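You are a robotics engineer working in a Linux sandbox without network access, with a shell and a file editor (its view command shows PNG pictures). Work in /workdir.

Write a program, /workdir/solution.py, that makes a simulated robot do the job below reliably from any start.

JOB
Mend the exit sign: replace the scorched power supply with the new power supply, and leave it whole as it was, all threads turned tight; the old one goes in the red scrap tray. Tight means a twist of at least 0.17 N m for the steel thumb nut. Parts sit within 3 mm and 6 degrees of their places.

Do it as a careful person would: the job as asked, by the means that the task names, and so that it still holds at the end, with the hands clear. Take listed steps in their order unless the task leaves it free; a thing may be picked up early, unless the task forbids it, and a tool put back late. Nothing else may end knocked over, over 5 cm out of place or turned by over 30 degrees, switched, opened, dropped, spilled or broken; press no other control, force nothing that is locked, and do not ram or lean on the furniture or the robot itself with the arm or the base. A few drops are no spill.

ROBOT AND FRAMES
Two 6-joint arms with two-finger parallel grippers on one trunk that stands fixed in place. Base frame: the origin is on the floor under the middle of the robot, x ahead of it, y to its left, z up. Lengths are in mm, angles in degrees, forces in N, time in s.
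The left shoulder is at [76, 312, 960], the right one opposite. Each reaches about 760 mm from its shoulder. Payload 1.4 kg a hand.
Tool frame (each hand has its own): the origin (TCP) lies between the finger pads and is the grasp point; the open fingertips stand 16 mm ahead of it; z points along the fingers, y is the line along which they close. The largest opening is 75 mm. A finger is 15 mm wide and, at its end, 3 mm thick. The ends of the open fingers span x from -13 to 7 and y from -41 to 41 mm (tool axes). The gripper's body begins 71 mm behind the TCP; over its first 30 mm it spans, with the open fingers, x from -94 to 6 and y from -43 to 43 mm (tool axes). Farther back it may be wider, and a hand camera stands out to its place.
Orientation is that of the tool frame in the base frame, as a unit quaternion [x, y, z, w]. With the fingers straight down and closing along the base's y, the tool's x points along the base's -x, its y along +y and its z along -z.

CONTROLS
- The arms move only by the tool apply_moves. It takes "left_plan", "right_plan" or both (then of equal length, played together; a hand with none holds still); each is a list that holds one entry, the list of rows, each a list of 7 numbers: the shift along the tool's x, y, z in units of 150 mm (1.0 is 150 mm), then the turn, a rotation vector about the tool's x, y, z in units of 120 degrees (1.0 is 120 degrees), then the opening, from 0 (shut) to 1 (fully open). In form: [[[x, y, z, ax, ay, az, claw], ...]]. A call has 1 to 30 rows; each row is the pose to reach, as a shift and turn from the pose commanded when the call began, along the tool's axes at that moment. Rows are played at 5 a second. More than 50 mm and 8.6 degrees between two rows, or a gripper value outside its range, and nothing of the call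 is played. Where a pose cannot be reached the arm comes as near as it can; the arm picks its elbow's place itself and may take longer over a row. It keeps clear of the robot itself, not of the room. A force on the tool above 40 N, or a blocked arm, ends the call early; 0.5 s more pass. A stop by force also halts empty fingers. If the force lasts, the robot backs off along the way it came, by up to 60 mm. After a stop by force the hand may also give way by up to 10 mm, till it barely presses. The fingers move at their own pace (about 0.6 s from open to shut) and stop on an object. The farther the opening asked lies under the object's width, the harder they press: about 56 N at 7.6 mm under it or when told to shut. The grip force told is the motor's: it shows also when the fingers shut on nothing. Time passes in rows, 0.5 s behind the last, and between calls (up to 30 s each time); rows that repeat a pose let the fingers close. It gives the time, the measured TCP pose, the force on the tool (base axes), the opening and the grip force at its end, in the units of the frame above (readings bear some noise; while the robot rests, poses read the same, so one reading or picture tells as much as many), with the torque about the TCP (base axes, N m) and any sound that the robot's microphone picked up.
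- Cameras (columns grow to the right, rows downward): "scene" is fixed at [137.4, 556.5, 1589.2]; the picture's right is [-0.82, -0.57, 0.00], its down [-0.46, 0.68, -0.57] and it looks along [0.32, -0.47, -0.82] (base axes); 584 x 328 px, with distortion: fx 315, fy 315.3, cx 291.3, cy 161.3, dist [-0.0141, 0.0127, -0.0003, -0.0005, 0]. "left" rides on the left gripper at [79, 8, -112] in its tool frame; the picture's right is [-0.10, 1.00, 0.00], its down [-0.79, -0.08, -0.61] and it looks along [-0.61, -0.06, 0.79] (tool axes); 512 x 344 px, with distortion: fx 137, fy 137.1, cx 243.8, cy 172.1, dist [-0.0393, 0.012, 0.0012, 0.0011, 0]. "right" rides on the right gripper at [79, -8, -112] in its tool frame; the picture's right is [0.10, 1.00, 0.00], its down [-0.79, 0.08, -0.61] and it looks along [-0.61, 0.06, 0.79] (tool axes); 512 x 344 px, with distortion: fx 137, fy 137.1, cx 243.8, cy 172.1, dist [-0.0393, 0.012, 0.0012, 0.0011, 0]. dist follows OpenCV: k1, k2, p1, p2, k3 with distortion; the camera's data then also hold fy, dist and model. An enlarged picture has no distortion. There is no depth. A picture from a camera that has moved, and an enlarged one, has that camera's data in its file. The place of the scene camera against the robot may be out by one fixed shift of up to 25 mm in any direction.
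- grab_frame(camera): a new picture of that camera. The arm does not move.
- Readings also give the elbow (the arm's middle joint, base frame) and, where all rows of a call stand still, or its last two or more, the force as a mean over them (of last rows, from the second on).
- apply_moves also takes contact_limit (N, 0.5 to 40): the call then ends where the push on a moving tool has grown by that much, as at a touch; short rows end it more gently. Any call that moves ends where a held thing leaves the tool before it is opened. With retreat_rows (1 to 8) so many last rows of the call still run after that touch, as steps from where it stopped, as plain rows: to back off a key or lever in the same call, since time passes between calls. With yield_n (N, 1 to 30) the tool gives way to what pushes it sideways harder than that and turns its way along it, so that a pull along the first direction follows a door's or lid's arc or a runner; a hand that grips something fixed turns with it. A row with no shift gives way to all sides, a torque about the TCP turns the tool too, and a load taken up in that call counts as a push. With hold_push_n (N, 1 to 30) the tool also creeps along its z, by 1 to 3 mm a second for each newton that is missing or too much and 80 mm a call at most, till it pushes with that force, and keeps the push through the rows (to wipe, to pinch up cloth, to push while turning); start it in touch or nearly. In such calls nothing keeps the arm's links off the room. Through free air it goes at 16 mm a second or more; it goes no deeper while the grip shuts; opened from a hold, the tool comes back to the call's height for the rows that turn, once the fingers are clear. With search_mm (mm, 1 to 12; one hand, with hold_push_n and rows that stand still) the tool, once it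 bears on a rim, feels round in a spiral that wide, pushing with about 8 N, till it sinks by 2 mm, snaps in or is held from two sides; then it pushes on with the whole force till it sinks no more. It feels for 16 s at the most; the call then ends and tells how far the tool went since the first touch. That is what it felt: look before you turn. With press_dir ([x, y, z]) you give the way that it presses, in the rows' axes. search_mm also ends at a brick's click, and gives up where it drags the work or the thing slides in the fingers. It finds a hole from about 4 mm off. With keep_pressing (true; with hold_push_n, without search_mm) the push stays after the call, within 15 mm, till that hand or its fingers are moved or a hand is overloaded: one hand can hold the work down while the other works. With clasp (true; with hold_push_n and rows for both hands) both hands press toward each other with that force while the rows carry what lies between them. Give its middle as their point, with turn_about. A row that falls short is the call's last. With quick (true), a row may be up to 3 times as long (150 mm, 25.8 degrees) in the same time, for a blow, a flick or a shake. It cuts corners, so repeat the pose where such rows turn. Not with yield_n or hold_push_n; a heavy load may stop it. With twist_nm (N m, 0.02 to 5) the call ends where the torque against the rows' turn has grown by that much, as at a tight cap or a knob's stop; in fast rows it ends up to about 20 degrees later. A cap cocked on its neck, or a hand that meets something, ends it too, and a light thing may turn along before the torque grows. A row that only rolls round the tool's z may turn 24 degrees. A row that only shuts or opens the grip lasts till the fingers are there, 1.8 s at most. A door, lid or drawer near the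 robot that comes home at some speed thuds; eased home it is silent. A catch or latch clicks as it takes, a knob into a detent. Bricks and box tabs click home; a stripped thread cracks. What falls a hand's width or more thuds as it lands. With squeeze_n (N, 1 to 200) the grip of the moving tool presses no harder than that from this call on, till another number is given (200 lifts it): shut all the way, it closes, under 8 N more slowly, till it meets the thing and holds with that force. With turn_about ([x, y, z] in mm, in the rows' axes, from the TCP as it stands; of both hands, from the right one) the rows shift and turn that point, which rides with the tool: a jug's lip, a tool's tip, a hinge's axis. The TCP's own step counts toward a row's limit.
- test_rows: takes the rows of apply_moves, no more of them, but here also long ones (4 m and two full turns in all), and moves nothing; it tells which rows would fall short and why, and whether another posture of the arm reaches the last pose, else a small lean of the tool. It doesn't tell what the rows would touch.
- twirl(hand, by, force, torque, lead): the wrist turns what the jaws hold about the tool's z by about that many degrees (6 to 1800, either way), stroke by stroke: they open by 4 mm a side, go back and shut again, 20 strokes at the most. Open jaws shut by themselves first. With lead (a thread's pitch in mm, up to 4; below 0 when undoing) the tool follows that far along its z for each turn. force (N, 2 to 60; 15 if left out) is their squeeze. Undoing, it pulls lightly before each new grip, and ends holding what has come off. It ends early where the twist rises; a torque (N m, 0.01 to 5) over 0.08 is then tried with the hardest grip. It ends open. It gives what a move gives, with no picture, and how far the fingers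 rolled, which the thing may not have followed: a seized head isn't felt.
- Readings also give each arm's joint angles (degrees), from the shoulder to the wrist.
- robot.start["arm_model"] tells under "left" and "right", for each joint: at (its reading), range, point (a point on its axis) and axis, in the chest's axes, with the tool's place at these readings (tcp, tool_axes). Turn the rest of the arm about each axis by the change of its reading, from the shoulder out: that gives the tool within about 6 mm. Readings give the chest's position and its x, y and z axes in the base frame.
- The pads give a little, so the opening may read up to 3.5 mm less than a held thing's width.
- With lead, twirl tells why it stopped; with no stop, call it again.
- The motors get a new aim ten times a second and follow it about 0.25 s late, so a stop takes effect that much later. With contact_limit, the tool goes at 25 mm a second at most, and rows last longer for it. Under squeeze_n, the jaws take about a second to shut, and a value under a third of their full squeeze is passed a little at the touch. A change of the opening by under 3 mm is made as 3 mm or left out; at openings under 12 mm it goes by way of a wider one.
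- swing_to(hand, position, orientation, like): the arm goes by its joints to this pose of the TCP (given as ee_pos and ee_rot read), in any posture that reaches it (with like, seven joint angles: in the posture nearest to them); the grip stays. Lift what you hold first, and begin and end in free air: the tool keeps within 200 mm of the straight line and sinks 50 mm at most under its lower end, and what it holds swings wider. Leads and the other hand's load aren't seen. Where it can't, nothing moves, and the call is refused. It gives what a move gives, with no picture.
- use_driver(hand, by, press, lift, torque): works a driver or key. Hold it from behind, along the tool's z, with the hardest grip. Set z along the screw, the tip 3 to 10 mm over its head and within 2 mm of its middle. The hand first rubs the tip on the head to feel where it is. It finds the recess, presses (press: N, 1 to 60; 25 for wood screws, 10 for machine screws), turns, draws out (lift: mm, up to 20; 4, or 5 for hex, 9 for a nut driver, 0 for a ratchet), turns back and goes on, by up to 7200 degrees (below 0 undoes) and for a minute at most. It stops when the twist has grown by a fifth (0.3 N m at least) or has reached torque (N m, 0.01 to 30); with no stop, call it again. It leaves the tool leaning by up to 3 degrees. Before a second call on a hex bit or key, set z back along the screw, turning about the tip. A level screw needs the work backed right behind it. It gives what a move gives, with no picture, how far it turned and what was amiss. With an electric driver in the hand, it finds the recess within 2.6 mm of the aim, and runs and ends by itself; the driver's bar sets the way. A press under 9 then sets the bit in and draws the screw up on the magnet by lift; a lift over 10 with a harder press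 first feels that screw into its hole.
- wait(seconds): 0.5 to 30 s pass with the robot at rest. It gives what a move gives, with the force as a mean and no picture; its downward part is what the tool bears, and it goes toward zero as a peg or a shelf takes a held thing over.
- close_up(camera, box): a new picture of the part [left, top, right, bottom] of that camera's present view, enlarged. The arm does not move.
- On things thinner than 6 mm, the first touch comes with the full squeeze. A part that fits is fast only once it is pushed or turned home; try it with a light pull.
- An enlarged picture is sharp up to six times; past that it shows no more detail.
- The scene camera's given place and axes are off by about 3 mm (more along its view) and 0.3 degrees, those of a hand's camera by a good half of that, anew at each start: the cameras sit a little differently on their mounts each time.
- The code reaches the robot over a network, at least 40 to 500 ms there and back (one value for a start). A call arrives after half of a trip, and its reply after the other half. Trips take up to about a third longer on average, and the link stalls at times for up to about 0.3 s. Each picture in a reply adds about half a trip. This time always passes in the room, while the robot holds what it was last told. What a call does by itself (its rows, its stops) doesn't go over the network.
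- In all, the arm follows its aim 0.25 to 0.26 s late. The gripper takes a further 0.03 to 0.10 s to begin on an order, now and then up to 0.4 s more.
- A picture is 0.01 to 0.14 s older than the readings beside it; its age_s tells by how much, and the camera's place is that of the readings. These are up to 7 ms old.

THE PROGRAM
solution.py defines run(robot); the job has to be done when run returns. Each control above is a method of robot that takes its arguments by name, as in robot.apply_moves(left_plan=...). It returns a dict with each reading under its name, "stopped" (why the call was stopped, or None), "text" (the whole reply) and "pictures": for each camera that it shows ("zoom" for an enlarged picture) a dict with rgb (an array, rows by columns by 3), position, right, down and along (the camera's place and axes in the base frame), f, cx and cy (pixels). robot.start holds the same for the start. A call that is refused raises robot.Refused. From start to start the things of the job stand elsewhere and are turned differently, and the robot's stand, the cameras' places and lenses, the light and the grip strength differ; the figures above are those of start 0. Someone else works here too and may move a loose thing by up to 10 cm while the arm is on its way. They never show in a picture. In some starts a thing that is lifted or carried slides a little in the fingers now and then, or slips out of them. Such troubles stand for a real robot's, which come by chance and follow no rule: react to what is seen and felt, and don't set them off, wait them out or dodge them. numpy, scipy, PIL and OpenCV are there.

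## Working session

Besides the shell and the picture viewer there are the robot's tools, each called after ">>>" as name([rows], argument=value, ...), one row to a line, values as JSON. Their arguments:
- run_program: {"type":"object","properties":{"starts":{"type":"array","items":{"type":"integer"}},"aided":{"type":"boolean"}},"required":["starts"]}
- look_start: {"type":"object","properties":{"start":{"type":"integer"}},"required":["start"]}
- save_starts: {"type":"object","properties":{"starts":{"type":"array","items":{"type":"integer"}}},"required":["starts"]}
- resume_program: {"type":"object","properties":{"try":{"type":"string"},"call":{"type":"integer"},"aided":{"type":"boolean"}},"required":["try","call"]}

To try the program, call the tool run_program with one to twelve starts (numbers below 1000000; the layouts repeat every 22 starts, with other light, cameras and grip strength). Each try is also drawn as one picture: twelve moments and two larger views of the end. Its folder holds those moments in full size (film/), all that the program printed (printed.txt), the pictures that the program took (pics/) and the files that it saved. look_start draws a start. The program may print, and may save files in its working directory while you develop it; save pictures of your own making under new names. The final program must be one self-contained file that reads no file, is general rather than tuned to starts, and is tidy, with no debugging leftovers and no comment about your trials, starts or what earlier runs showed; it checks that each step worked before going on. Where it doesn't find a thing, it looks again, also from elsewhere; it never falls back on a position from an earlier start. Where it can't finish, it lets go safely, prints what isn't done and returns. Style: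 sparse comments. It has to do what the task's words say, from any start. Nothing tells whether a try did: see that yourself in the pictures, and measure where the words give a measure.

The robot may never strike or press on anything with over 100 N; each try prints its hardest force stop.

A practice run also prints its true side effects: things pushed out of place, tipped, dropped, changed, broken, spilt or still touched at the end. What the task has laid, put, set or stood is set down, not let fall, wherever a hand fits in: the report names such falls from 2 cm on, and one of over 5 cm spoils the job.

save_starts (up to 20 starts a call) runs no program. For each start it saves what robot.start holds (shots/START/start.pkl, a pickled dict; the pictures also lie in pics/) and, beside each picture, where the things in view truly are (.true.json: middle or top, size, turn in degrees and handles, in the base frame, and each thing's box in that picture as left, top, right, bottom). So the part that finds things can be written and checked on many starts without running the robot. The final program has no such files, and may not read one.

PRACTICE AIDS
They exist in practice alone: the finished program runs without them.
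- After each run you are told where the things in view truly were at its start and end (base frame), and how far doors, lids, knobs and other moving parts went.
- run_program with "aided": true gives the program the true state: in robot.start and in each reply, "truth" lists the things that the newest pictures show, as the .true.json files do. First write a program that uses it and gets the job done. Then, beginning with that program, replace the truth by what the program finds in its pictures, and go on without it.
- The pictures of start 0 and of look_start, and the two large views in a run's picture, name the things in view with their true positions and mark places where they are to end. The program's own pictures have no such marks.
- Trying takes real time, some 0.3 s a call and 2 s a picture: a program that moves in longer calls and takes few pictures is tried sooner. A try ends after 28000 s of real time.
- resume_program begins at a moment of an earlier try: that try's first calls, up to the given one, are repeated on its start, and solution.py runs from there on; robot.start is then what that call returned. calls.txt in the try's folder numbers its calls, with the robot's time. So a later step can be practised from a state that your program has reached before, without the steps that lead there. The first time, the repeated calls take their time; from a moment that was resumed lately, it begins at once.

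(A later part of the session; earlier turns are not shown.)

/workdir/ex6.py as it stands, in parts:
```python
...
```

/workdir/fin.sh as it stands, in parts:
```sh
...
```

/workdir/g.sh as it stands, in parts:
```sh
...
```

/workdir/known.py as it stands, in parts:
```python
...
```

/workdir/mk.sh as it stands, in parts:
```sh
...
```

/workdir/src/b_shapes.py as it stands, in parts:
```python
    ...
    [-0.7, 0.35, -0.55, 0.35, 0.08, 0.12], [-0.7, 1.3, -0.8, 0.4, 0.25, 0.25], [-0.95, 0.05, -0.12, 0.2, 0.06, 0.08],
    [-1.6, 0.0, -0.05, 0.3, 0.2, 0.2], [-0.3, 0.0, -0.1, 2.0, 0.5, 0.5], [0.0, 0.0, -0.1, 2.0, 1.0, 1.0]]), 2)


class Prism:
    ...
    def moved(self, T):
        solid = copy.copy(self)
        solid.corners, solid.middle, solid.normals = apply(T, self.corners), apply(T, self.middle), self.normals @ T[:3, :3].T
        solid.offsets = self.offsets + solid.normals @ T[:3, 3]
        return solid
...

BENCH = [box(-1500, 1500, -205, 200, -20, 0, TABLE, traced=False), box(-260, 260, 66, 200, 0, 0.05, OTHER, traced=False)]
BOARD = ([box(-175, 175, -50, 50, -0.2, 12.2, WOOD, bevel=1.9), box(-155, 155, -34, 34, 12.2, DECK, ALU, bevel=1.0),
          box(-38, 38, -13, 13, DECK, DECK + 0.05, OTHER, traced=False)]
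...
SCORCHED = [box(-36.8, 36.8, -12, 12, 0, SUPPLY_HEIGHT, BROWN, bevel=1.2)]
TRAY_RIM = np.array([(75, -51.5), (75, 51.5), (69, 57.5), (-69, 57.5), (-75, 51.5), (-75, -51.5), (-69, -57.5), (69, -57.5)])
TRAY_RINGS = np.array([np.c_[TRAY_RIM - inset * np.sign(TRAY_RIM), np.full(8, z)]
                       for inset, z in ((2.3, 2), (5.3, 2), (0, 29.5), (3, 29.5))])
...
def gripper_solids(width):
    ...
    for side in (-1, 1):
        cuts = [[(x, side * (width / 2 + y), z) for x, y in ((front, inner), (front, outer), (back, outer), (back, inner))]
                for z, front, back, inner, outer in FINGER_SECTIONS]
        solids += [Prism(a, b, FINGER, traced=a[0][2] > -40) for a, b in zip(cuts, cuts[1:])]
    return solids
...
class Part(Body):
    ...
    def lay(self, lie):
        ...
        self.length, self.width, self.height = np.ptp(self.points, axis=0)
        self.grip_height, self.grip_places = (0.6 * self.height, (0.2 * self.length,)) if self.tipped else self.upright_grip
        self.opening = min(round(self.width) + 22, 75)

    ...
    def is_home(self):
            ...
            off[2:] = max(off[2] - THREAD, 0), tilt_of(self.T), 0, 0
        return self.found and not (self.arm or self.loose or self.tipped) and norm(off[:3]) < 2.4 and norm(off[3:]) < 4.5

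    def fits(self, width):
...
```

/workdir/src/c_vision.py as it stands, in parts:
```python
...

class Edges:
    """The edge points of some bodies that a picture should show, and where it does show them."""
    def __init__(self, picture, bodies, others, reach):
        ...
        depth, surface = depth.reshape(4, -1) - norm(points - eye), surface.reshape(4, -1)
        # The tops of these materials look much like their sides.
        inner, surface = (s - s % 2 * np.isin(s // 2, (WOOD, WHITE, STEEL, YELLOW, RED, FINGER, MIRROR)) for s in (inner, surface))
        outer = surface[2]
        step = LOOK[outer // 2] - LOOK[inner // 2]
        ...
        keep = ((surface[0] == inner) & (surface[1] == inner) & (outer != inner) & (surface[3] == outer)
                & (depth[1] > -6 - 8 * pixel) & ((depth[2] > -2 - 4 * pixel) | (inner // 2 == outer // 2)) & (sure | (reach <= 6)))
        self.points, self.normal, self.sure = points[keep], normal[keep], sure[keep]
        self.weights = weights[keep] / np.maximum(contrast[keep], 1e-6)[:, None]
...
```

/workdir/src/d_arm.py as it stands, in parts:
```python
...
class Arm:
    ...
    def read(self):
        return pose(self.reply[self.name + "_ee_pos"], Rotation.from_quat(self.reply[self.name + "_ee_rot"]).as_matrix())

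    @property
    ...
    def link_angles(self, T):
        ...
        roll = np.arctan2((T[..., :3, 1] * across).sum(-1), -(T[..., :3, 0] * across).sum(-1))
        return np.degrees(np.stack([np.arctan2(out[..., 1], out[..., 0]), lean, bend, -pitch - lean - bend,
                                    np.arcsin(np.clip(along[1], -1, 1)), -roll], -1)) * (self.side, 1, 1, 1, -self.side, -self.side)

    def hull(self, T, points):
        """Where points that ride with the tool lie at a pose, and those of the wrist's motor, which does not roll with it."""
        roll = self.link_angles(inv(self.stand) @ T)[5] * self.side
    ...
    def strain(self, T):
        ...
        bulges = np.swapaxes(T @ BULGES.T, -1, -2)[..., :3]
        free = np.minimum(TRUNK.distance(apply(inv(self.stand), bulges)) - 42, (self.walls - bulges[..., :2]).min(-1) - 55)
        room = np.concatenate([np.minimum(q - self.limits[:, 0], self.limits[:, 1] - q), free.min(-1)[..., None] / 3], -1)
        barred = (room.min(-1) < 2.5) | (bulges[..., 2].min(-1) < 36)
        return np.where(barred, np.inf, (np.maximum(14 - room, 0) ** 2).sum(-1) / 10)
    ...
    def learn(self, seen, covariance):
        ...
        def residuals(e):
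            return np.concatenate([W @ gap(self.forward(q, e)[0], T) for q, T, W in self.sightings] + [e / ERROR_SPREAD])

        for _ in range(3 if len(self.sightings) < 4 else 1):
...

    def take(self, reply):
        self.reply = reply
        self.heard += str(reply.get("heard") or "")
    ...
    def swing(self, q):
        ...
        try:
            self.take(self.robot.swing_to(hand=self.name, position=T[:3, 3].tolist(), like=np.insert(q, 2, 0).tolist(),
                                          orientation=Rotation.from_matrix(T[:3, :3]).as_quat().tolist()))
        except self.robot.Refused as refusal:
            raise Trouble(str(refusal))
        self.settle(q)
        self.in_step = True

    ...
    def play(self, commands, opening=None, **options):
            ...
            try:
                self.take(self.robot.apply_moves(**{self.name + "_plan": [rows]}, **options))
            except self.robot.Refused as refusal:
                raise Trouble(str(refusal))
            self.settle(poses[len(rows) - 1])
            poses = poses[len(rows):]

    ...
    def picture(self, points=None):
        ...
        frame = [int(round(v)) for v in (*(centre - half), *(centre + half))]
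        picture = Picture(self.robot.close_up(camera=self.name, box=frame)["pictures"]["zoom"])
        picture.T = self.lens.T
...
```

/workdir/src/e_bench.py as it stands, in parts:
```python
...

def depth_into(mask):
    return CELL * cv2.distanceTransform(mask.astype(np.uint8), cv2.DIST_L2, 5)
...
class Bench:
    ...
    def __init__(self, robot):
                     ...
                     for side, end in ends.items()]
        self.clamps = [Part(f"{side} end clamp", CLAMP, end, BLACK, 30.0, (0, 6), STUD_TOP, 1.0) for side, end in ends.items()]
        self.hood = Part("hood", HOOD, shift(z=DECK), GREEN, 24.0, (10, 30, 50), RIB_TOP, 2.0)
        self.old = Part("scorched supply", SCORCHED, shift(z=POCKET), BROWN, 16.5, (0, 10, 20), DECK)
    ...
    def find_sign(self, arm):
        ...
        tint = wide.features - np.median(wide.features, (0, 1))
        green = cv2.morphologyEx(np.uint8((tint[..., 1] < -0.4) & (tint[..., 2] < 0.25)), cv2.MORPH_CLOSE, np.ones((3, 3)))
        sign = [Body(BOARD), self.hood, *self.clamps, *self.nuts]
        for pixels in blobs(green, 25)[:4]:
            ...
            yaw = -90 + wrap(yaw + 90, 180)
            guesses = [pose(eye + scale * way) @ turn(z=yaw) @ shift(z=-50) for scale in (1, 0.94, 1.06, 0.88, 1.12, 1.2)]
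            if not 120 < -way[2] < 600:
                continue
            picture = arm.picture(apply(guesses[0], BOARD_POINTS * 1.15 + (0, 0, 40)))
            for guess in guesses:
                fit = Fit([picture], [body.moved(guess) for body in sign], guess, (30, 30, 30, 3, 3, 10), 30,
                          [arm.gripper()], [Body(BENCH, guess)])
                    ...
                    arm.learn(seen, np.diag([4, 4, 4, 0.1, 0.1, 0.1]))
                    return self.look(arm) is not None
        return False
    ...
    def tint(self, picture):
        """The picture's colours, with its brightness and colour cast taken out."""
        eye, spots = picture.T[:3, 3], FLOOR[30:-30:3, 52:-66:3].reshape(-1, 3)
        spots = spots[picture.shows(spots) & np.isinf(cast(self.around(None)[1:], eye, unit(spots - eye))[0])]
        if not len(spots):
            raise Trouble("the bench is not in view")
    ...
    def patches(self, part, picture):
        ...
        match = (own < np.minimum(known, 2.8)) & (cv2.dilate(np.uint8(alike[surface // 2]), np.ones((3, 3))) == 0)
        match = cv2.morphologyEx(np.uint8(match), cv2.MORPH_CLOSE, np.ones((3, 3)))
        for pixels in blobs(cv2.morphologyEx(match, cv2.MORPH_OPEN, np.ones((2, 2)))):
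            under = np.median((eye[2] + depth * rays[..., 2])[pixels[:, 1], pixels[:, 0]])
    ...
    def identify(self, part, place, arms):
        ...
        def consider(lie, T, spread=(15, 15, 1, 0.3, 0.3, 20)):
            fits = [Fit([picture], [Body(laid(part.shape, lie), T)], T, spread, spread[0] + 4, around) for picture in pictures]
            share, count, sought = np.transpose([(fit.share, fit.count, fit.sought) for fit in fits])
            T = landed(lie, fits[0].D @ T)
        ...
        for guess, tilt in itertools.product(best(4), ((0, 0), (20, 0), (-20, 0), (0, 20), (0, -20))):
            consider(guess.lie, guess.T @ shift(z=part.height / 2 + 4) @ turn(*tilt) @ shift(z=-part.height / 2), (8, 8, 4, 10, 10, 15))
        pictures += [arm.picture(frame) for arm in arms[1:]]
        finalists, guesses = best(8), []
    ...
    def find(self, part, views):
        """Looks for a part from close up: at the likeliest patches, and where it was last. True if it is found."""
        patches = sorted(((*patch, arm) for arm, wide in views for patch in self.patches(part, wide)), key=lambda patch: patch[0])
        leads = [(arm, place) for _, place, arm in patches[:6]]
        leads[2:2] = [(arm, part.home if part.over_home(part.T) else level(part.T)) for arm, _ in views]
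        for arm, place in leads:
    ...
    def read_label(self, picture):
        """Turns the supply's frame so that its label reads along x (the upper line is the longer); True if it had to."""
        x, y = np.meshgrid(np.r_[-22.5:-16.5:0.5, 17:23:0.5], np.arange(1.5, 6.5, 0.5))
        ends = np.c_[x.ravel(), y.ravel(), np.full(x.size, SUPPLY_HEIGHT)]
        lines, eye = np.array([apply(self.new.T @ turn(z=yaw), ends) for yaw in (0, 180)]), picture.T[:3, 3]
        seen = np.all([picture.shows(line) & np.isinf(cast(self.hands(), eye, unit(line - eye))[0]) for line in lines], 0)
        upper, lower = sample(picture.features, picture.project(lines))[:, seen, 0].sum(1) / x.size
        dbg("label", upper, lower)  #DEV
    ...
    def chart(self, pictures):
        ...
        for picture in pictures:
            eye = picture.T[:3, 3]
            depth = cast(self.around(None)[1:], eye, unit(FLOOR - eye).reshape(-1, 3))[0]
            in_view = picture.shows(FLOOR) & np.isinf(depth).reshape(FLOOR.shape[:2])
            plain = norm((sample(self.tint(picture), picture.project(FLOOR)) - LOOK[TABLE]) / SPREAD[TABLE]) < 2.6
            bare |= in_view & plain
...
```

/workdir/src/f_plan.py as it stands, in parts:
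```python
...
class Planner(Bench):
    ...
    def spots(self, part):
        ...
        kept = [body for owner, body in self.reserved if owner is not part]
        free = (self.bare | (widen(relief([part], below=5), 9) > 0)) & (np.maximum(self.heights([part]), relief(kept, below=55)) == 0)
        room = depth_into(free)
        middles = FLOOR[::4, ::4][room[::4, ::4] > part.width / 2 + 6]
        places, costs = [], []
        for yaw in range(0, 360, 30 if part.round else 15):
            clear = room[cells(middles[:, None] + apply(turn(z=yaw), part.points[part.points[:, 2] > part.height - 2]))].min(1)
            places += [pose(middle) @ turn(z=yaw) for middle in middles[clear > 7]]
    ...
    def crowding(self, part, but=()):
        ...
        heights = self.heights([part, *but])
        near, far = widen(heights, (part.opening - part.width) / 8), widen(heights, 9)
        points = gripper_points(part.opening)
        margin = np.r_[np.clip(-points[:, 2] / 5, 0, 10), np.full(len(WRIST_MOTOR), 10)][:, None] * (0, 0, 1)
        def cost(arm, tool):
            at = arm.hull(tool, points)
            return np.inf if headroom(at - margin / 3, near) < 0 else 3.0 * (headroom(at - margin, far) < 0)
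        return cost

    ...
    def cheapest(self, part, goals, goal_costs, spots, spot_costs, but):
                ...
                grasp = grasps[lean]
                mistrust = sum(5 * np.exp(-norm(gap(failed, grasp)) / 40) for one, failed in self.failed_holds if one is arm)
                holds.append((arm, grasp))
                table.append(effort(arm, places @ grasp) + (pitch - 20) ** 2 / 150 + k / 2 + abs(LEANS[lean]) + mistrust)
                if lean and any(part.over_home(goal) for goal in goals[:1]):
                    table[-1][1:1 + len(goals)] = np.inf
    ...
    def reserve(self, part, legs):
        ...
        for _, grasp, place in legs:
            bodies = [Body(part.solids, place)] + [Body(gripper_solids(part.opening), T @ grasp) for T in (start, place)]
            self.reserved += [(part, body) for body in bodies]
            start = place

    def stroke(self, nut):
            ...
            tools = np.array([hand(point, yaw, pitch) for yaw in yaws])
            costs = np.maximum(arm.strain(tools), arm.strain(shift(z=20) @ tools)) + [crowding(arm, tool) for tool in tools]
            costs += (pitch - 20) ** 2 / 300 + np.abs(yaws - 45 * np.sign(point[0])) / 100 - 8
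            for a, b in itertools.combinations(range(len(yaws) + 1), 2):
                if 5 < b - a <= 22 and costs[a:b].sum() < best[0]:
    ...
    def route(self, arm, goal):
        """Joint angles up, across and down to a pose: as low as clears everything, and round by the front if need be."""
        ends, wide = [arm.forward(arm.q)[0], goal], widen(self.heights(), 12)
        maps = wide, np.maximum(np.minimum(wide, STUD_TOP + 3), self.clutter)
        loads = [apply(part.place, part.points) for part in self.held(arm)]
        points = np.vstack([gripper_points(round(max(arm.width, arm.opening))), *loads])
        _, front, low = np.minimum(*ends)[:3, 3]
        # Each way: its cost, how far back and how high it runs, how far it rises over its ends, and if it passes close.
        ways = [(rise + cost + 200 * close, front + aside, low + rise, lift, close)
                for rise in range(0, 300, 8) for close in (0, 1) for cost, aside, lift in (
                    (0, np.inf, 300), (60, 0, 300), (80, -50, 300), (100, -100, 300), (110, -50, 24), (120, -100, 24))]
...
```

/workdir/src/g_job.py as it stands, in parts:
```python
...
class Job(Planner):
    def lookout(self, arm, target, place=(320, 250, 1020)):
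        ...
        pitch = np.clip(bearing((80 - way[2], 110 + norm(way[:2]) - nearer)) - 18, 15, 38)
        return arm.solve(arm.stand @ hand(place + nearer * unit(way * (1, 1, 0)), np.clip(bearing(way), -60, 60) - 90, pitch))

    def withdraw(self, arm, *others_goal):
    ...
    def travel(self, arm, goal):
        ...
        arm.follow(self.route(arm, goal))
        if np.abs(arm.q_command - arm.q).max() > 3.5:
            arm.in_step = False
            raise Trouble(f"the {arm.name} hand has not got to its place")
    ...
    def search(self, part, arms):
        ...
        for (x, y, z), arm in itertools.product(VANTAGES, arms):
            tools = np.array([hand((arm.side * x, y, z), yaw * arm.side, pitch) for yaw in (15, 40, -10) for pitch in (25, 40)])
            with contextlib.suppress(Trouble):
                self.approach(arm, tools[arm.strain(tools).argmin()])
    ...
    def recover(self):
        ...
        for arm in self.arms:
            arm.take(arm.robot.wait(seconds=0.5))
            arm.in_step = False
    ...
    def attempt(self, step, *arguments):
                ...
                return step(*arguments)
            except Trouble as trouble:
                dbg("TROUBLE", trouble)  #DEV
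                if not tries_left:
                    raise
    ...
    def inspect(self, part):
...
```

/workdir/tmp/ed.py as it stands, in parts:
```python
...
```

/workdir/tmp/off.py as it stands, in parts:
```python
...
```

```bash
cd /workdir && cat > tmp/e1.py <<'E'
exec(open('/workdir/tmp/ed.py').read())
# ---- shapes
sub('b','''        solid.corners, solid.middle, solid.normals = apply(T, self.corners), apply(T, self.middle), self.normals @ T[:3, :3].T
''','''        solid.corners, solid.middle = apply(T, self.corners), apply(T, self.middle)
        solid.normals = self.normals @ T[:3, :3].T
''')
sub('b','''BENCH = [box(-1500, 1500, -205, 200, -20, 0, TABLE, traced=False), box(-260''','''BENCH = [box(-1500, 1500, -205, 200, -20, 0, TABLE, traced=False),
         box(-260''')
sub('b','''(-69, 57.5), (-75, 51.5), (-75, -51.5)''','''(-69, 57.5),
                     (-75, 51.5), (-75, -51.5)''')
sub('b','''        cuts = [[(x, side * (width / 2 + y), z) for x, y in ((front, inner), (front, outer), (back, outer), (back, inner))]
''','''        cuts = [[(x, side * (width / 2 + y), z)
                 for x, y in ((front, inner), (front, outer), (back, outer), (back, inner))]
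''')
sub('b','''        self.grip_height, self.grip_places = (0.6 * self.height, (0.2 * self.length,)) if self.tipped else self.upright_grip
''','''        tipped_grip = 0.6 * self.height, (0.2 * self.length,)
        self.grip_height, self.grip_places = tipped_grip if self.tipped else self.upright_grip
''')
sub('b','''        return self.found and not (self.arm or self.loose or self.tipped) and norm(off[:3]) < 2.4 and norm(off[3:]) < 4.5
''','''        at_rest = self.found and not (self.arm or self.loose or self.tipped)
        return at_rest and norm(off[:3]) < 2.4 and norm(off[3:]) < 4.5
''')
# ---- vision
sub('c','''        # The tops of these materials look much like their sides.
        inner, surface = (s - s % 2 * np.isin(s // 2, (WOOD, WHITE, STEEL, YELLOW, RED, FINGER, MIRROR)) for s in (inner, surface))
''','''        inner, surface = (s - s % 2 * np.isin(s // 2, TOP_LIKE_SIDES) for s in (inner, surface))
''')
sub('b','''[0.0, 0.0, -0.1, 2.0, 1.0, 1.0]]), 2)
''','''[0.0, 0.0, -0.1, 2.0, 1.0, 1.0]]), 2)
TOP_LIKE_SIDES = (WOOD, WHITE, STEEL, YELLOW, RED, FINGER, MIRROR)
''')
sub('c','''(inner // 2 == outer // 2)) & (sure | (reach <= 6)))''','''(inner // 2 == outer // 2))
                & (sure | (reach <= 6)))''')
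# ---- arm
sub('d','''        return pose(self.reply[self.name + "_ee_pos"], Rotation.from_quat(self.reply[self.name + "_ee_rot"]).as_matrix())
''','''        axes = Rotation.from_quat(self.reply[self.name + "_ee_rot"]).as_matrix()
        return pose(self.reply[self.name + "_ee_pos"], axes)
''')
sub('d','''        return np.degrees(np.stack([np.arctan2(out[..., 1], out[..., 0]), lean, bend, -pitch - lean - bend,
                                    np.arcsin(np.clip(along[1], -1, 1)), -roll], -1)) * (self.side, 1, 1, 1, -self.side, -self.side)
''','''        heading, sway = np.arctan2(out[..., 1], out[..., 0]), np.arcsin(np.clip(along[1], -1, 1))
        return np.degrees(np.stack([heading * self.side, lean, bend, -pitch - lean - bend,
                                    -sway * self.side, roll * self.side], -1))
''')
sub('d','''"""Where points that ride with the tool lie at a pose, and those of the wrist's motor, which does not roll with it."""''',
 '''"""Where the tool's points lie at a pose, and those of the wrist's motor, which does not roll with it."""''')
sub('d','''        free = np.minimum(TRUNK.distance(apply(inv(self.stand), bulges)) - 42, (self.walls - bulges[..., :2]).min(-1) - 55)
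        room = np.concatenate([np.minimum(q - self.limits[:, 0], self.limits[:, 1] - q), free.min(-1)[..., None] / 3], -1)
''','''        to_trunk, to_walls = TRUNK.distance(apply(inv(self.stand), bulges)), (self.walls - bulges[..., :2]).min(-1)
        free = np.minimum(to_trunk - 42, to_walls - 55).min(-1, keepdims=True)
        room = np.concatenate([np.minimum(q - self.limits[:, 0], self.limits[:, 1] - q), free / 3], -1)
''')
sub('d','''            return np.concatenate([W @ gap(self.forward(q, e)[0], T) for q, T, W in self.sightings] + [e / ERROR_SPREAD])
''','''            misses = [W @ gap(self.forward(q, e)[0], T) for q, T, W in self.sightings]
            return np.concatenate(misses + [e / ERROR_SPREAD])
''')
sub('d','''    def take(self, reply):
''','''    def call(self, control, **arguments):
        try:
            return getattr(self.robot, control)(**arguments)
        except self.robot.Refused as refusal:
            raise Trouble(str(refusal))

    def take(self, reply):
''')
sub('d','''        try:
            self.take(self.robot.swing_to(hand=self.name, position=T[:3, 3].tolist(), like=np.insert(q, 2, 0).tolist(),
                                          orientation=Rotation.from_matrix(T[:3, :3]).as_quat().tolist()))
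        except self.robot.Refused as refusal:
            raise Trouble(str(refusal))
''','''        self.take(self.call("swing_to", hand=self.name, position=T[:3, 3].tolist(), like=np.insert(q, 2, 0).tolist(),
                            orientation=Rotation.from_matrix(T[:3, :3]).as_quat().tolist()))
''')
sub('d','''            try:
                self.take(self.robot.apply_moves(**{self.name + "_plan": [rows]}, **options))
            except self.robot.Refused as refusal:
                raise Trouble(str(refusal))
''','''            self.take(self.call("apply_moves", **{self.name + "_plan": [rows]}, **options))
''')
sub('d','self.robot.close_up(camera=self.name, box=frame)','self.call("close_up", camera=self.name, box=frame)')
# ---- bench
sub('e','''30.0, (0, 6), STUD_TOP, 1.0) for side, end in ends.items()]''','''30.0, (0, 6), STUD_TOP, 1.0)
                       for side, end in ends.items()]''')
sub('e','''        green = cv2.morphologyEx(np.uint8((tint[..., 1] < -0.4) & (tint[..., 2] < 0.25)), cv2.MORPH_CLOSE, np.ones((3, 3)))
''','''        green = closed((tint[..., 1] < -0.4) & (tint[..., 2] < 0.25))
''')
sub('e','''        match = cv2.morphologyEx(np.uint8(match), cv2.MORPH_CLOSE, np.ones((3, 3)))
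        for pixels in blobs(cv2.morphologyEx(match, cv2''','''        for pixels in blobs(cv2.morphologyEx(closed(match), cv2''')
sub('e','''def depth_into(mask):''','''def closed(mask):
    return cv2.morphologyEx(np.uint8(mask), cv2.MORPH_CLOSE, np.ones((3, 3)))


def depth_into(mask):''')
sub('e','''            guesses = [pose(eye + scale * way) @ turn(z=yaw) @ shift(z=-50) for scale in (1, 0.94, 1.06, 0.88, 1.12, 1.2)]
            if not 120 < -way[2] < 600:
                continue
''','''            if not 120 < -way[2] < 600:
                continue
            guesses = [pose(eye + scale * way) @ turn(z=yaw) @ shift(z=-50)
                       for scale in (1, 0.94, 1.06, 0.88, 1.12, 1.2)]
''')
sub('e','return self.look(arm) is not None','return self.look(arm).sure')
sub('e','''            fits = [Fit([picture], [Body(laid(part.shape, lie), T)], T, spread, spread[0] + 4, around) for picture in pictures]
''','''            body = Body(laid(part.shape, lie), T)
            fits = [Fit([picture], [body], T, spread, spread[0] + 4, around) for picture in pictures]
''')
sub('e','''            consider(guess.lie, guess.T @ shift(z=part.height / 2 + 4) @ turn(*tilt) @ shift(z=-part.height / 2), (8, 8, 4, 10, 10, 15))
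''','''            leaning = guess.T @ shift(z=part.height / 2 + 4) @ turn(*tilt) @ shift(z=-part.height / 2)
            consider(guess.lie, leaning, (8, 8, 4, 10, 10, 15))
''')
sub('e','''        patches = sorted(((*patch, arm) for arm, wide in views for patch in self.patches(part, wide)), key=lambda patch: patch[0])
        leads = [(arm, place) for _, place, arm in patches[:6]]
''','''        patches = [(odd, arm, place) for arm, wide in views for odd, place in self.patches(part, wide)]
        leads = [patch[1:] for patch in sorted(patches, key=lambda patch: patch[0])[:6]]
''')
sub('e','''"""Turns the supply's frame so that its label reads along x (the upper line is the longer); True if it had to."""''',
 '''"""Turns the supply's frame so that its label, the longer line on top, reads along x; True if it had to."""''')
sub('e','''        seen = np.all([picture.shows(line) & np.isinf(cast(self.hands(), eye, unit(line - eye))[0]) for line in lines], 0)
''','''        seen = np.all([picture.shows(line) & unhidden(line, picture, self.hands()) for line in lines], 0)
''')
sub('e','''        lines, eye = np.array([apply(self.new.T @ turn(z=yaw), ends) for yaw in (0, 180)]), picture.T[:3, 3]
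''','''        lines = np.array([apply(self.new.T @ turn(z=yaw), ends) for yaw in (0, 180)])
''')
sub('e','''        eye, spots = picture.T[:3, 3], FLOOR[30:-30:3, 52:-66:3].reshape(-1, 3)
        spots = spots[picture.shows(spots) & np.isinf(cast(self.around(None)[1:], eye, unit(spots - eye))[0])]
''','''        spots = FLOOR[30:-30:3, 52:-66:3].reshape(-1, 3)
        spots = spots[picture.shows(spots) & unhidden(spots, picture, self.around(None)[1:])]
''')
sub('e','''            eye = picture.T[:3, 3]
            depth = cast(self.around(None)[1:], eye, unit(FLOOR - eye).reshape(-1, 3))[0]
            in_view = picture.shows(FLOOR) & np.isinf(depth).reshape(FLOOR.shape[:2])
''','''            in_view = picture.shows(FLOOR) & unhidden(FLOOR, picture, self.around(None)[1:])
''')
sub('c','''class Edges:''','''def unhidden(points, picture, bodies):
    eye = picture.T[:3, 3]
    return np.isinf(cast(bodies, eye, unit(points - eye).reshape(-1, 3))[0]).reshape(points.shape[:-1])


class Edges:''')
# ---- plan
sub('f','''        free = (self.bare | (widen(relief([part], below=5), 9) > 0)) & (np.maximum(self.heights([part]), relief(kept, below=55)) == 0)
        room = depth_into(free)
''','''        bare = self.bare | (widen(relief([part], below=5), 9) > 0)
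        room = depth_into(bare & (np.maximum(self.heights([part]), relief(kept, below=55)) == 0))
''')
sub('f','''        places, costs = [], []
''','''        top, places, costs = part.points[part.points[:, 2] > part.height - 2], [], []
''')
sub('f','apply(turn(z=yaw), part.points[part.points[:, 2] > part.height - 2]))]','apply(turn(z=yaw), top))]')
sub('f','''        near, far = widen(heights, (part.opening - part.width) / 8), widen(heights, 9)
''','''        near, far = widen(heights, (part.opening - part.width) / 8), (widen(heights, 9), widen(self.clutter, 18))
''')
sub('f','''            return np.inf if headroom(at - margin / 3, near) < 0 else 3.0 * (headroom(at - margin, far) < 0)
''','''            if headroom(at - margin / 3, near) < 0:
                return np.inf
            return sum(3.0 * (headroom(at - margin, widened) < 0) for widened in far)
''')
sub('f','''                mistrust = sum(5 * np.exp(-norm(gap(failed, grasp)) / 40) for one, failed in self.failed_holds if one is arm)
                holds.append((arm, grasp))
                table.append(effort(arm, places @ grasp) + (pitch - 20) ** 2 / 150 + k / 2 + abs(LEANS[lean]) + mistrust)
''','''                from_failed = np.array([norm(gap(failed, grasp)) for one, failed in self.failed_holds if one is arm])
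                awkward = (pitch - 20) ** 2 / 150 + k / 2 + abs(LEANS[lean]) + 5 * np.exp(-from_failed / 40).sum()
                holds.append((arm, grasp))
                table.append(effort(arm, places @ grasp) + awkward)
''')
sub('f','''            bodies = [Body(part.solids, place)] + [Body(gripper_solids(part.opening), T @ grasp) for T in (start, place)]
            self.reserved += [(part, body) for body in bodies]
''','''            hands = [Body(gripper_solids(part.opening), T @ grasp) for T in (start, place)]
            self.reserved += [(part, body) for body in (Body(part.solids, place), *hands)]
''')
sub('f','''arm.strain(shift(z=20) @ tools)) + [crowding(arm, tool) for tool in tools]
''','''arm.strain(shift(z=20) @ tools))
            costs += [crowding(arm, tool) for tool in tools]
''')
sub('f','''"""Joint angles up, across and down to a pose: as low as clears everything, and round by the front if need be."""''',
'''"""Joint angles up, across and down to a pose: as low as clears everything, round by the front if need be."""''')
sub('f','''        maps = wide, np.maximum(np.minimum(wide, STUD_TOP + 3), self.clutter)
''','''        maps = np.maximum(wide, widen(self.clutter, 24)), wide, np.maximum(np.minimum(wide, STUD_TOP + 3), self.clutter)
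''')
sub('f','''how far it rises over its ends, and if it passes close.''','''how far it rises over its ends, how close it passes.''')
sub('f','''(rise + cost + 200 * close, front''','''(rise + cost + 70 * close ** 2, front''')
sub('f','for close in (0, 1) for','for close in range(3) for')
# ---- job
sub('g','''        return arm.solve(arm.stand @ hand(place + nearer * unit(way * (1, 1, 0)), np.clip(bearing(way), -60, 60) - 90, pitch))
''','''        yaw = np.clip(bearing(way), -60, 60) - 90
        return arm.solve(arm.stand @ hand(place + nearer * unit(way * (1, 1, 0)), yaw, pitch))
''')
sub('g','''        if np.abs(arm.q_command - arm.q).max() > 3.5:
''','''        dbg("arrived", gap(arm.tool, goal))  #DEV
        if norm(gap(arm.tool, goal) * (1, 1, 1, 3, 3, 3)) > 24:
''')
sub('g','''yaw * arm.side, pitch) for yaw in (15, 40, -10) for pitch in (25, 40)])''','''yaw * arm.side, pitch)
                              for yaw in (15, 40, -10) for pitch in (25, 40)])''')
sub('g','arm.robot.wait(seconds=0.5)','arm.call("wait", seconds=0.5)')
sub('g','''            except Trouble as trouble:
                dbg("TROUBLE", trouble)  #DEV
''','''            except (Trouble, ValueError):
                dbg("TROUBLE", why())  #DEV
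''')
sub('g','''"""Finds where a held part sits between the fingers, in which it may have slid or swung; False if it isn't seen."""''',
'''"""Finds where a held part sits between the fingers, where it may have slid or swung; False if not seen."""''')
sub('g','''            miss[:2] += (point[2] - part.rim) * arc[:2] / arc[2] + part.play * tap / 6 * np.sin(0.9 * tap) * unit(arm.tool[:2, 0])
''','''            miss[:2] += (point[2] - part.rim) * arc[:2] / arc[2]
            miss[:2] += part.play * tap / 6 * np.sin(0.9 * tap) * unit(arm.tool[:2, 0])
''')
sub('g','''self.take_off, part) for part in (*self.nuts''','''self.take_off, part)
                  for part in (*self.nuts''')
sub('g','''        except Trouble as trouble:
            job.give_up()''','''        except Exception as trouble:
            job.give_up()''')
open('/workdir/dev.py','a').write('''def why():
    import sys,traceback
    e=sys.exc_info()[1]
    return str(e) if isinstance(e,Trouble) else 'VALUEERROR '+traceback.format_exc()
''')
E
python3 tmp/e1.py && ./fin.sh && python3 lint.py; cat kin.py | head -70
```

```text
"""offline kinematic dry run: python3 kin.py seed move layouts..."""
exec(open('/workdir/tmp/off.py').read())
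import os
VERB=os.environ.get('V');LOG=[]
def dbg(*a):
    LOG.append(a)
    if VERB and a[0] in VERB.split(','):print(' ',*a)
def show(*a):pass
def tru(*a):return ''
def dump_chart(*a):pass
class R(FakeRobot):
    def wait(s,**k):return None
def play(s,commands,opening=None,**o):
    if opening is not None:s.opening=opening
    w=s.opening
    if w==0:w=min(J.parts,key=lambda p:norm(apply(p.T,(0,0,p.grip_height))-apply(s.tool,(0,0,10)))+1000*(p is not J.cur)).width-1
    s.reply[s.name+'_width']=w
def follow(s,path,**o):
    play(s,[],**o);s.q=s.q_command=path[-1];J.rows+=len(path)+5
    J.worst=min(J.worst,min((TRUNK.distance((inv(s.stand)@s.forward(q)[0]@BULGES.T).T[:,:3]).min() for q in path[::2])))
def swing(s,q):s.q=s.q_command=q;s.in_step=True
Arm.play,Arm.follow,Arm.swing=play,follow,swing
Arm.press=lambda s,*a:setattr(s,'heard','snap')
_take=Arm.take
Arm.take=lambda s,r:_take(s,dict(r)) if r else None
class K(Job):
    def calibrate(s,a):pass
    def find_sign(s,a):
        a.set_base(inv(s.S));a.errors[:6]=s.rng.normal(size=6)*(1,1,1.5,2,1.5,1.5);return True
    def look(s,*a):pass
    def inspect(s,p):return True
    def feel_in(s,*a):pass
    def finish(s):
        for a in s.arms:s.withdraw(a)
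    def spot(s,arm,p,w):
        if p is not s.tray:s.cur=p
        if p.over_home(p.T):p.T=shift(z=max(-p.lift,0))@p.T
        if s.move and p.T[2,3]<1 and w>8 and (s.move<2 or p.material in LIES) and s.rng.random()<0.3:
            h=widen(s.heights([p]),8)
            for _ in range(200):
                d=s.rng.uniform(-100,100,2);T=shift(*d)@p.T@turn(z=s.rng.uniform(-30,30));P=apply(T,p.points)
                if 40<norm(d)<100 and h[cells(P)].max()==0 and s.bare[cells(P)].all():
                    p.T=T;p.lay(LIES[p.material][s.rng.integers(len(LIES[p.material]))] if s.move==2 and p.material in LIES else UPRIGHT);s.move=0;dbg('TROUBLE',f'moved {p.name} {T[:2,3].round()} {round(yaw_of(T))} {p.lie}');raise Trouble('')
    def strokes(s,nut,way):
        nut.T=shift(z=5 if way>0 else 1)@nut.home
        for a in s.arms:a.reply[a.name+'_wrist_torque']=[0,0,0]
        for arm in super().strokes(nut,way):
            arm.reply[arm.name+'_wrist_torque']=[0,0,float(nut.lift<=0)]
            yield arm
    def survey(s):
        s.withdraw_all([a for a in s.arms if not s.held(a)])
        for p in s.parts:
            if p.tipped and not p.found:
                l=p.lie;T=p.T@turn(*np.clip(l[:2],(-60,-68),(60,68)));p.lay(UPRIGHT if 180 not in l else tuple(x//2 for x in l));T=level(T);T[2,3]=0;p.T=T;p.found=True
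        if s.bare.any():return
        leaf=shift(s.rng.uniform(-40,40),130)
        for t in things(s.i):
            if 'centre' not in t or 'yaw' not in t:continue
            T=inv(s.S)@pose(t['centre'])@turn(z=t['yaw']);T[2,3]=0
            if t['name']=='new power supply':s.new.T,s.new.found=T,True
            if t['name']=='red scrap tray':s.tray.T,s.tray.found=T@turn(z=90),True
            if 'leaflet' in t['name']:leaf=T
        s.clutter=guess_heights(relief([Body([box(-215,215,-48,200,0,1,0)],leaf),Body([box(-540,-372,40,240,0,1,0)])])>0)
        D=[d for d in sorted(glob.glob('runs/0[3-9]*')) if int(d.split('start')[1])%22==s.i and glob.glob(d+'/chart_[12]?_*')]
        if D:
            im=cv2.imread(sorted(glob.glob(D[-1]+'/chart_[12]?_*'))[0])[::-1].transpose(1,0,2)
            s.clutter=guess_heights((widen(np.float32(im[...,2]>0),3)>0)&(im[...,1]==0)&(FLOOR[...,0]<520))
        s.clutter[(FLOOR[...,:2]>(525,206)).any(-1)]=1000
        for a in s.arms:a.walls=np.array([531,212.])
        s.bare=(FLOOR[...,1]>-212)&(widen(s.heights(),3)==0)&(FLOOR[...,0]>-385)&(FLOOR[...,1]<200)&(apply(s.S,FLOOR)[...,0]>130)
```

```bash
cd /workdir && ./mk.sh ex6.py && (timeout 560 python3 kin.py 3 1 5 18 13 17 1 2>&1 | cut -c1-200 > tmp/k1.txt & timeout 560 python3 kin.py 3 0 0 7 10 20 21 2>&1 | cut -c1-200 > tmp/k2.txt; wait; cat tmp/k1.txt tmp/k2.txt)
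```

```text
Traceback (most recent call last):
  File "<string>", line 112, in attempt
  File "<string>", line 364, in put_in
  File "<string>", line 283, in carry
  File "<string>", line 152, in reach
  File "/workdir/kin.py", line 43, in spot
    p.T=T;p.lay(LIES[p.material][s.rng.integers(len(LIES[p.material]))] if s.move==2 and p.material in LIES else UPRIGHT);s.move=0;dbg('TROUBLE',f'moved {p.name} {T[:2,3].round()} {round(yaw_of(T))} {
                                                                                                                                                                                                        
Trouble

During handling of the above exception, another exception occurred:

Traceback (most recent call last):
  File "/workdir/kin.py", line 76, in <module>
    for name,*f in J.steps():J.attempt(*f)
                             ~~~~~~~~~^^^^
  File "<string>", line 114, in attempt
NameError: name 'why' is not defined
0 ok cpu 52 rows 2179 trunk 84 cost 17 legs 19 zmax 289 []
7 ok cpu 54 rows 2224 trunk 84 cost 15 legs 19 zmax 292 []
10 ok cpu 33 rows 1935 trunk 82 cost 8 legs 15 zmax 275 []
20 ok cpu 40 rows 2002 trunk 79 cost 8 legs 15 zmax 282 []
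21 ok cpu 45 rows 2096 trunk 87 cost 13 legs 17 zmax 289 []
```

```bash
cd /workdir && sed -i 's/^def show(\*a):pass/def show(*a):pass\ndef why():return repr(__import__("sys").exc_info()[1])/' kin.py && (timeout 560 python3 kin.py 3 1 5 18 13 2>&1 | cut -c1-200 > tmp/k1.txt & timeout 560 python3 kin.py 3 1 17 1 2 2>&1 | cut -c1-200 > tmp/k2.txt; wait; cat tmp/k1.txt tmp/k2.txt)
```

```text
5 ok cpu 51 rows 2185 trunk 86 cost 26 legs 18 zmax 281 ['moved left thumb nut [-258.  -97.] -93 (0, 0, 0)', "Trouble('')"]
18 ok cpu 59 rows 2281 trunk 84 cost 32 legs 21 zmax 299 ['moved new supply [-324.   49.] -4 (0, 0, 0)', "Trouble('')"]
13 ok cpu 36 rows 2020 trunk 58 cost 27 legs 17 zmax 283 ['moved left end clamp [-216. -130.] -119 (0, 0, 0)', "Trouble('')"]
17 ok cpu 42 rows 2027 trunk 61 cost 16 legs 18 zmax 287 ['moved left end clamp [ -28. -147.] -89 (0, 0, 0)', "Trouble('')"]
1 ok cpu 53 rows 2132 trunk 89 cost 16 legs 18 zmax 282 ['moved new supply [  79. -127.] 117 (0, 0, 0)', "Trouble('')"]
2 ok cpu 39 rows 2014 trunk 70 cost 7 legs 16 zmax 298 ['moved hood [-125. -126.] 0 (0, 0, 0)', "Trouble('')"]
```

>>> run_program(starts=[100,101], aided=true)

```text
start 100: the program ran to its end; ended at 1179 s after 380 calls; force stops 0; side effects: none; picture: runs/042_start100/film.png
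truly, at the start (base frame, mm): green sign hood middle [469.0, 80.0, 777.0], turned -86.0 degrees; black end clamp middle [459.0, 207.0, 780.0], turned -86.0 degrees; black end clamp middle [478.0, -48.0, 780.0], turned 94.0 degrees; new power supply middle [377.0, 120.0, 745.0], turned -75.0 degrees; steel thumb nut middle [458.0, 213.0, 808.0], turned -86.0 degrees; steel thumb nut middle [479.0, -54.0, 808.0], turned -86.0 degrees; scrap tray top [462.0, -233.0, 737.0], turned -110.0 degrees; blue plug lead middle [316.0, 502.0, 736.0]; blue barrel plug middle [405.0, 476.0, 740.0], turned -86.0 degrees; blue barrel plug middle [400.0, 541.0, 740.0], turned -86.0 degrees; red plug lead middle [307.0, 617.0, 736.0]; red barrel plug middle [396.0, 590.0, 740.0], turned -86.0 degrees; red scrap tray middle [462.0, -233.0, 748.0], turned -110.0 degrees; red barrel plug middle [391.0, 656.0, 740.0], turned -86.0 degrees; exit sign leaflet middle [614.0, 84.0, 882.0], turned -84.0 degrees
truly, at the end (base frame, mm): green sign hood middle [469.0, 79.0, 777.0], turned -86.0 degrees; black end clamp middle [458.0, 208.0, 780.0], turned -86.0 degrees; black end clamp middle [478.0, -48.0, 780.0], turned 94.0 degrees; new power supply middle [469.0, 80.0, 766.0], turned -85.0 degrees; steel thumb nut middle [479.0, -54.0, 808.0], turned -110.0 degrees; scorched power supply middle [459.0, -234.0, 749.0], turned -125.0 degrees; scrap tray top [462.0, -233.0, 737.0], turned -110.0 degrees; red scrap tray middle [462.0, -233.0, 748.0], turned -110.0 degrees; exit sign leaflet middle [614.0, 84.0, 882.0], turned -84.0 degrees; blue barrel plug middle [405.0, 476.0, 740.0], turned -86.0 degrees; blue plug lead middle [316.0, 502.0, 736.0]; blue barrel plug middle [400.0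, 541.0, 740.0], turned -86.0 degrees
done

start 101: the program ran to its end; ended at 479 s after 140 calls; force stops 0; side effects: none; picture: runs/042_start101/film.png
truly, at the start (base frame, mm): green sign hood middle [490.0, -260.0, 794.0], turned -131.0 degrees; black end clamp middle [574.0, -163.0, 796.0], turned -131.0 degrees; black end clamp middle [407.0, -357.0, 796.0], turned 49.0 degrees; new power supply middle [403.0, -126.0, 762.0], turned 169.0 degrees; steel thumb nut middle [578.0, -159.0, 824.0], turned -131.0 degrees; steel thumb nut middle [403.0, -362.0, 824.0], turned -131.0 degrees; scrap tray top [223.0, -408.0, 754.0], turned -112.0 degrees; red scrap tray middle [223.0, -408.0, 765.0], turned -112.0 degrees; exit sign leaflet middle [635.0, -309.0, 899.0], turned -130.0 degrees
truly, at the end (base frame, mm): green sign hood middle [490.0, -260.0, 794.0], turned -131.0 degrees; black end clamp middle [573.0, -163.0, 796.0], turned -132.0 degrees; black end clamp middle [407.0, -357.0, 796.0], turned 51.0 degrees; new power supply middle [403.0, -126.0, 762.0], turned 169.0 degrees; steel thumb nut middle [482.0, -128.0, 757.0], turned 114.0 degrees; steel thumb nut middle [360.0, -434.0, 757.0], turned -145.0 degrees; scrap tray top [223.0, -408.0, 754.0], turned -112.0 degrees; red scrap tray middle [223.0, -408.0, 765.0], turned -112.0 degrees; exit sign leaflet middle [635.0, -309.0, 899.0], turned -130.0 degrees
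take off the right end clamp a pose is out of the right arm's reach
```

```bash
cd /workdir && python3 sm.py 042; grep -h arrived runs/042*/dbg.txt | python3 -c "
import sys,re,numpy as np
v=np.array([np.array(re.search(r'arrived \[([^\]]*)',l)[1].split(),float) for l in sys.stdin]);n=np.linalg.norm(v*(1,1,1,3,3,3),axis=1);print(len(n),np.sort(n)[-8:].round(1),np.median(n))"; ./g.sh 042_start101 84 140 200 | grep -v " fit" | head -40
```

```text
042_start100 taps 1 1 1 1 1 1 | seat 0.1 0.8 0.6 0.4 5.8 5.9 | fin 0.7 1.0 0.5 0.6 0.5 | tight 0.42 0.34 | push 10 18 | label 0.28 -0.31 -0.21 -0.24 -0.2 -0.23 -0.29 | badlooks 0 | low
    [149]pop; [176]snap
042_start101 taps | seat | fin | tight | push | label 0.14 | badlooks 0 | low
    [124]stopped in row 8 (right hand): the held thing left the tool;; [124]stopped in row 8 (right hand): the held thing left the tool; the comma; [127]a pose is out of the right arm's reach; [129]a pose is out of the right arm's reach; [131]a pose is out of the right arm's reach; [133]a pose is out of the right arm's reach; [135]a pose is out of the right arm's reach; [137]a pose is out of the right arm's reach; [139]a pose is out of the right arm's reach; [139]take off the right end clamp a pose is out of the right arm's reach
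42 [3.5 3.8 4.  4.1 4.4 4.4 5.3 6. ] 2.5674374809659355
[85] stroke 23.9 -0.04 1.3 [ 1.97 0.66 -0.57 0.38 -0.43 -0.26] [([134.3, 0.4, 75.0], 72, 0)]
[87] stroke 23.2 -0.03 1.71 [ 1.03 0.26 -0.58 0.15 -0.17 -0.52] [([134.3, 0.4, 76.0], -139, 0)]
[89] stroke 22.4 -0.04 2.12 [ 2.03 0.59 -1.24 0.35 -0.43 -0.51] [([134.3, 0.4, 76.0], 7, 0)]
[91] stroke 22.5 -0.02 2.52 [ 1.72 0.45 -0.46 0.38 -0.5 -0.51] [([134.3, 0.4, 77.0], 143, 0)]
[93] stroke 23.5 -0.03 2.93 [ 3.17 1.27 -0.54 0.42 -0.62 -0.52] [([134.3, 0.4, 77.0], -72, 0)]
[95] stroke 23.9 -0.07 3.34 [ 1.92 0.75 -1.05 0.16 -0.51 -0.04] [([134.3, 0.4, 77.0], 75, 0)]
[97] stroke 23.0 -0.06 3.75 [ 1.68 0.45 -0.68 0.13 -0.29 -0.29] [([134.3, 0.4, 78.0], -134, 0)]
[99] stroke 22.5 -0.05 4.16 [ 2.16 0.67 -0.55 0.26 -0.35 -0.31] [([134.3, 0.4, 78.0], 7, 0)]
[101] stroke 23.2 -0.05 4.57 [ 2.55 0.64 -0.72 0.3 -0.53 -0.08] [([134.3, 0.4, 79.0], 149, 0)]
[103] stroke 23.9 -0.03 4.97 [ 2.13 0.55 -0.82 0.27 -0.67 -0.15] [([134.3, 0.4, 79.0], -65, 0)]
[105] stroke 23.7 -0.04 5.38 [ 2.39 0.44 -0.16 0.25 -0.47 -0.29] [([134.3, 0.4, 80.0], 84, 0)]
[107] stroke 22.4 -0.01 5.79 [ 2.03 0.66 -0.47 0.32 -0.61 0.12] [([134.3, 0.4, 80.0], -128, 0)]
[111] stroke 23.2 -0.05 6.0 [ 1.92 0.89 0.01 0.2 -0.49 -0.15] [([133.5, -0.3, 80.0], 16, 1)]
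[113] plan right thumb nut 1.86 22 [('right', ([-5., -3., 20.]), 19, ([216., 18.]), 150, 89)]
[113] route inf 106.41 300 0
[114] arrived [-1.77 2.89 0.92 0.41 0.26 0.2 ]
[116] down [ 0.4 -3.11 -0.56 -0.14 -0.07 0.16] F [-0.1, 0.4, 5.7] T [-0.06, 0.02, 0.02] w 23.2 38.0 
[118] CKPT s3_
[118] DONE take off the right thumb nut cpu 37.75 time 447.1
[118] plan right end clamp 1.95 22 [('right', ([-3., -0., 39.]), 20, ([ 144., -102.]), 165, 75)]
[118] route inf 48.98 300 0
[119] arrived [ 1.23 0.26 -2.67 -0.49 -0.19 -0.08]
[122] reach right end clamp [0.69 2.24 1.58]
[124] !! apply_moves None stopped in row 8 (right hand): the held thing left the tool; the commanded pose is now the measured one None
[124] TROUBLE stopped in row 8 (right hand): the held thing left the tool; the commanded pose is now the measured one
[127] TROUBLE a pose is out of the right arm's reach
[129] TROUBLE a pose is out of the right arm's reach
[131] TROUBLE a pose is out of the right arm's reach
[133] TROUBLE a pose is out of the right arm's reach
[135] TROUBLE a pose is out of the right arm's reach
[137] TROUBLE a pose is out of the right arm's reach
[139] TROUBLE a pose is out of the right arm's reach
[139] FAILED take off the right end clamp a pose is out of the right arm's reach
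```

```bash
cd /workdir && cat > tmp/q1.py <<'E'
import pickle,sys,numpy as np
np.set_printoptions(precision=1,suppress=True,linewidth=200)
f=open(f'/workdir/runs/{sys.argv[1]}/log.pkl','rb');a=sys.argv[4]
while True:
    try:n,name,kw,r=pickle.load(f)
    except EOFError:break
    if int(sys.argv[2])<=n<=int(sys.argv[3]) and name!='close_up':
        print(n,name,[ (k,len(v[0])) for k,v in kw.items() if 'plan' in k],r.get('time'),(r.get('stopped') or '')[:30],r[a+'_ee_pos'],r[a+'_joint angles'],r[a+'_contact_force'],r[a+'_width'])
E
python3 tmp/q1.py 042_start101 119 141 right; python3 tr.py 42_101 clamp 120 140 | cut -c1-200
```

```text
119 apply_moves [('right_plan', 11)] 454.6  [398.6, -359.7, 866.7] [-11.5, 19.5, 0.0, 106.9, 47.3, 74.5, -56.8] [0.8, -1.0, -0.6] 64.3
121 apply_moves [('right_plan', 10)] 457.6  [396.2, -359.7, 810.2] [-11.7, 25.7, 0.0, 112.5, 36.4, 74.4, -56.4] [0.2, 0.4, 1.0] 64.3
123 apply_moves [('right_plan', 1)] 459.4  [397.3, -360.7, 809.6] [-11.7, 25.8, 0.0, 112.5, 36.1, 74.5, -56.5] [2.1, 0.1, 1.5] 41.4
124 apply_moves [('right_plan', 17)] 461.7 stopped in row 8 (right hand): [397.6, -361.2, 848.5] [-11.7, 21.2, 0.0, 109.1, 43.7, 74.6, -56.4] [2.3, -1.0, -1.9] 10.6
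125 wait [] 462.8  [397.7, -361.1, 848.9] [-11.7, 21.1, 0.0, 109.0, 43.7, 74.7, -56.4] [-0.8, -0.4, 0.0] 0.0
126 wait [] 463.9  [397.7, -361.1, 848.9] [-11.7, 21.1, 0.0, 109.0, 43.7, 74.7, -56.4] [-0.4, 0.3, -0.6] 0.0
127 apply_moves [('right_plan', 1)] 464.9  [397.7, -360.9, 848.9] [-11.7, 21.1, 0.0, 109.0, 43.7, 74.7, -56.4] [0.1, 0.1, -0.3] 12.0
128 wait [] 466.0  [397.7, -360.9, 848.9] [-11.7, 21.1, 0.0, 109.0, 43.7, 74.7, -56.4] [0.7, -0.6, 0.7] 12.0
129 wait [] 467.0  [397.7, -360.9, 848.9] [-11.7, 21.1, 0.0, 109.0, 43.7, 74.7, -56.4] [0.7, 0.5, -1.0] 12.0
130 wait [] 468.1  [397.7, -360.9, 848.9] [-11.7, 21.1, 0.0, 109.0, 43.7, 74.7, -56.4] [-0.4, 0.2, 0.3] 12.0
131 wait [] 469.2  [397.7, -360.9, 848.9] [-11.7, 21.1, 0.0, 109.0, 43.7, 74.7, -56.4] [-0.5, 1.4, -0.1] 12.0
132 wait [] 470.3  [397.7, -360.9, 848.9] [-11.7, 21.1, 0.0, 109.0, 43.7, 74.7, -56.4] [-0.2, 0.2, 0.8] 12.0
133 wait [] 471.4  [397.7, -360.9, 848.9] [-11.7, 21.1, 0.0, 109.0, 43.7, 74.7, -56.4] [0.8, 0.1, -0.2] 12.0
134 wait [] 472.5  [397.7, -360.9, 848.9] [-11.7, 21.1, 0.0, 109.0, 43.7, 74.7, -56.4] [-0.5, 0.7, 0.1] 12.0
135 wait [] 473.6  [397.7, -360.9, 848.9] [-11.7, 21.1, 0.0, 109.0, 43.7, 74.7, -56.4] [-0.1, -0.1, -0.3] 12.0
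136 wait [] 474.7  [397.7, -360.9, 848.9] [-11.7, 21.1, 0.0, 109.0, 43.7, 74.7, -56.4] [-0.5, 0.5, 0.0] 12.0
137 wait [] 475.8  [397.7, -360.9, 848.9] [-11.7, 21.1, 0.0, 109.0, 43.7, 74.7, -56.4] [0.0, -0.3, 0.8] 12.0
138 wait [] 476.9  [397.7, -360.9, 848.9] [-11.7, 21.1, 0.0, 109.0, 43.7, 74.7, -56.4] [1.6, -0.4, 0.5] 12.0
139 wait [] 478.0  [397.7, -360.9, 848.9] [-11.7, 21.1, 0.0, 109.0, 43.7, 74.7, -56.4] [-0.8, 0.3, -0.6] 12.0
140 apply_moves [('right_plan', 1)] 479.0  [397.7, -360.8, 848.9] [-11.7, 21.1, 0.0, 109.0, 43.7, 74.7, -56.4] [-0.1, -0.2, -0.6] 27.0
120 [(-127.4,-0.6,46.0,-1,0),(127.9,0.1,46.0,180,0)]; 123 [(-127.4,-0.6,46.0,-1,0),(128.5,-0.6,46.0,180,0)]; 124 [(-127.4,-0.6,46.0,-1,0),(127.9,0.1,46.0,-178,0)]; 
```

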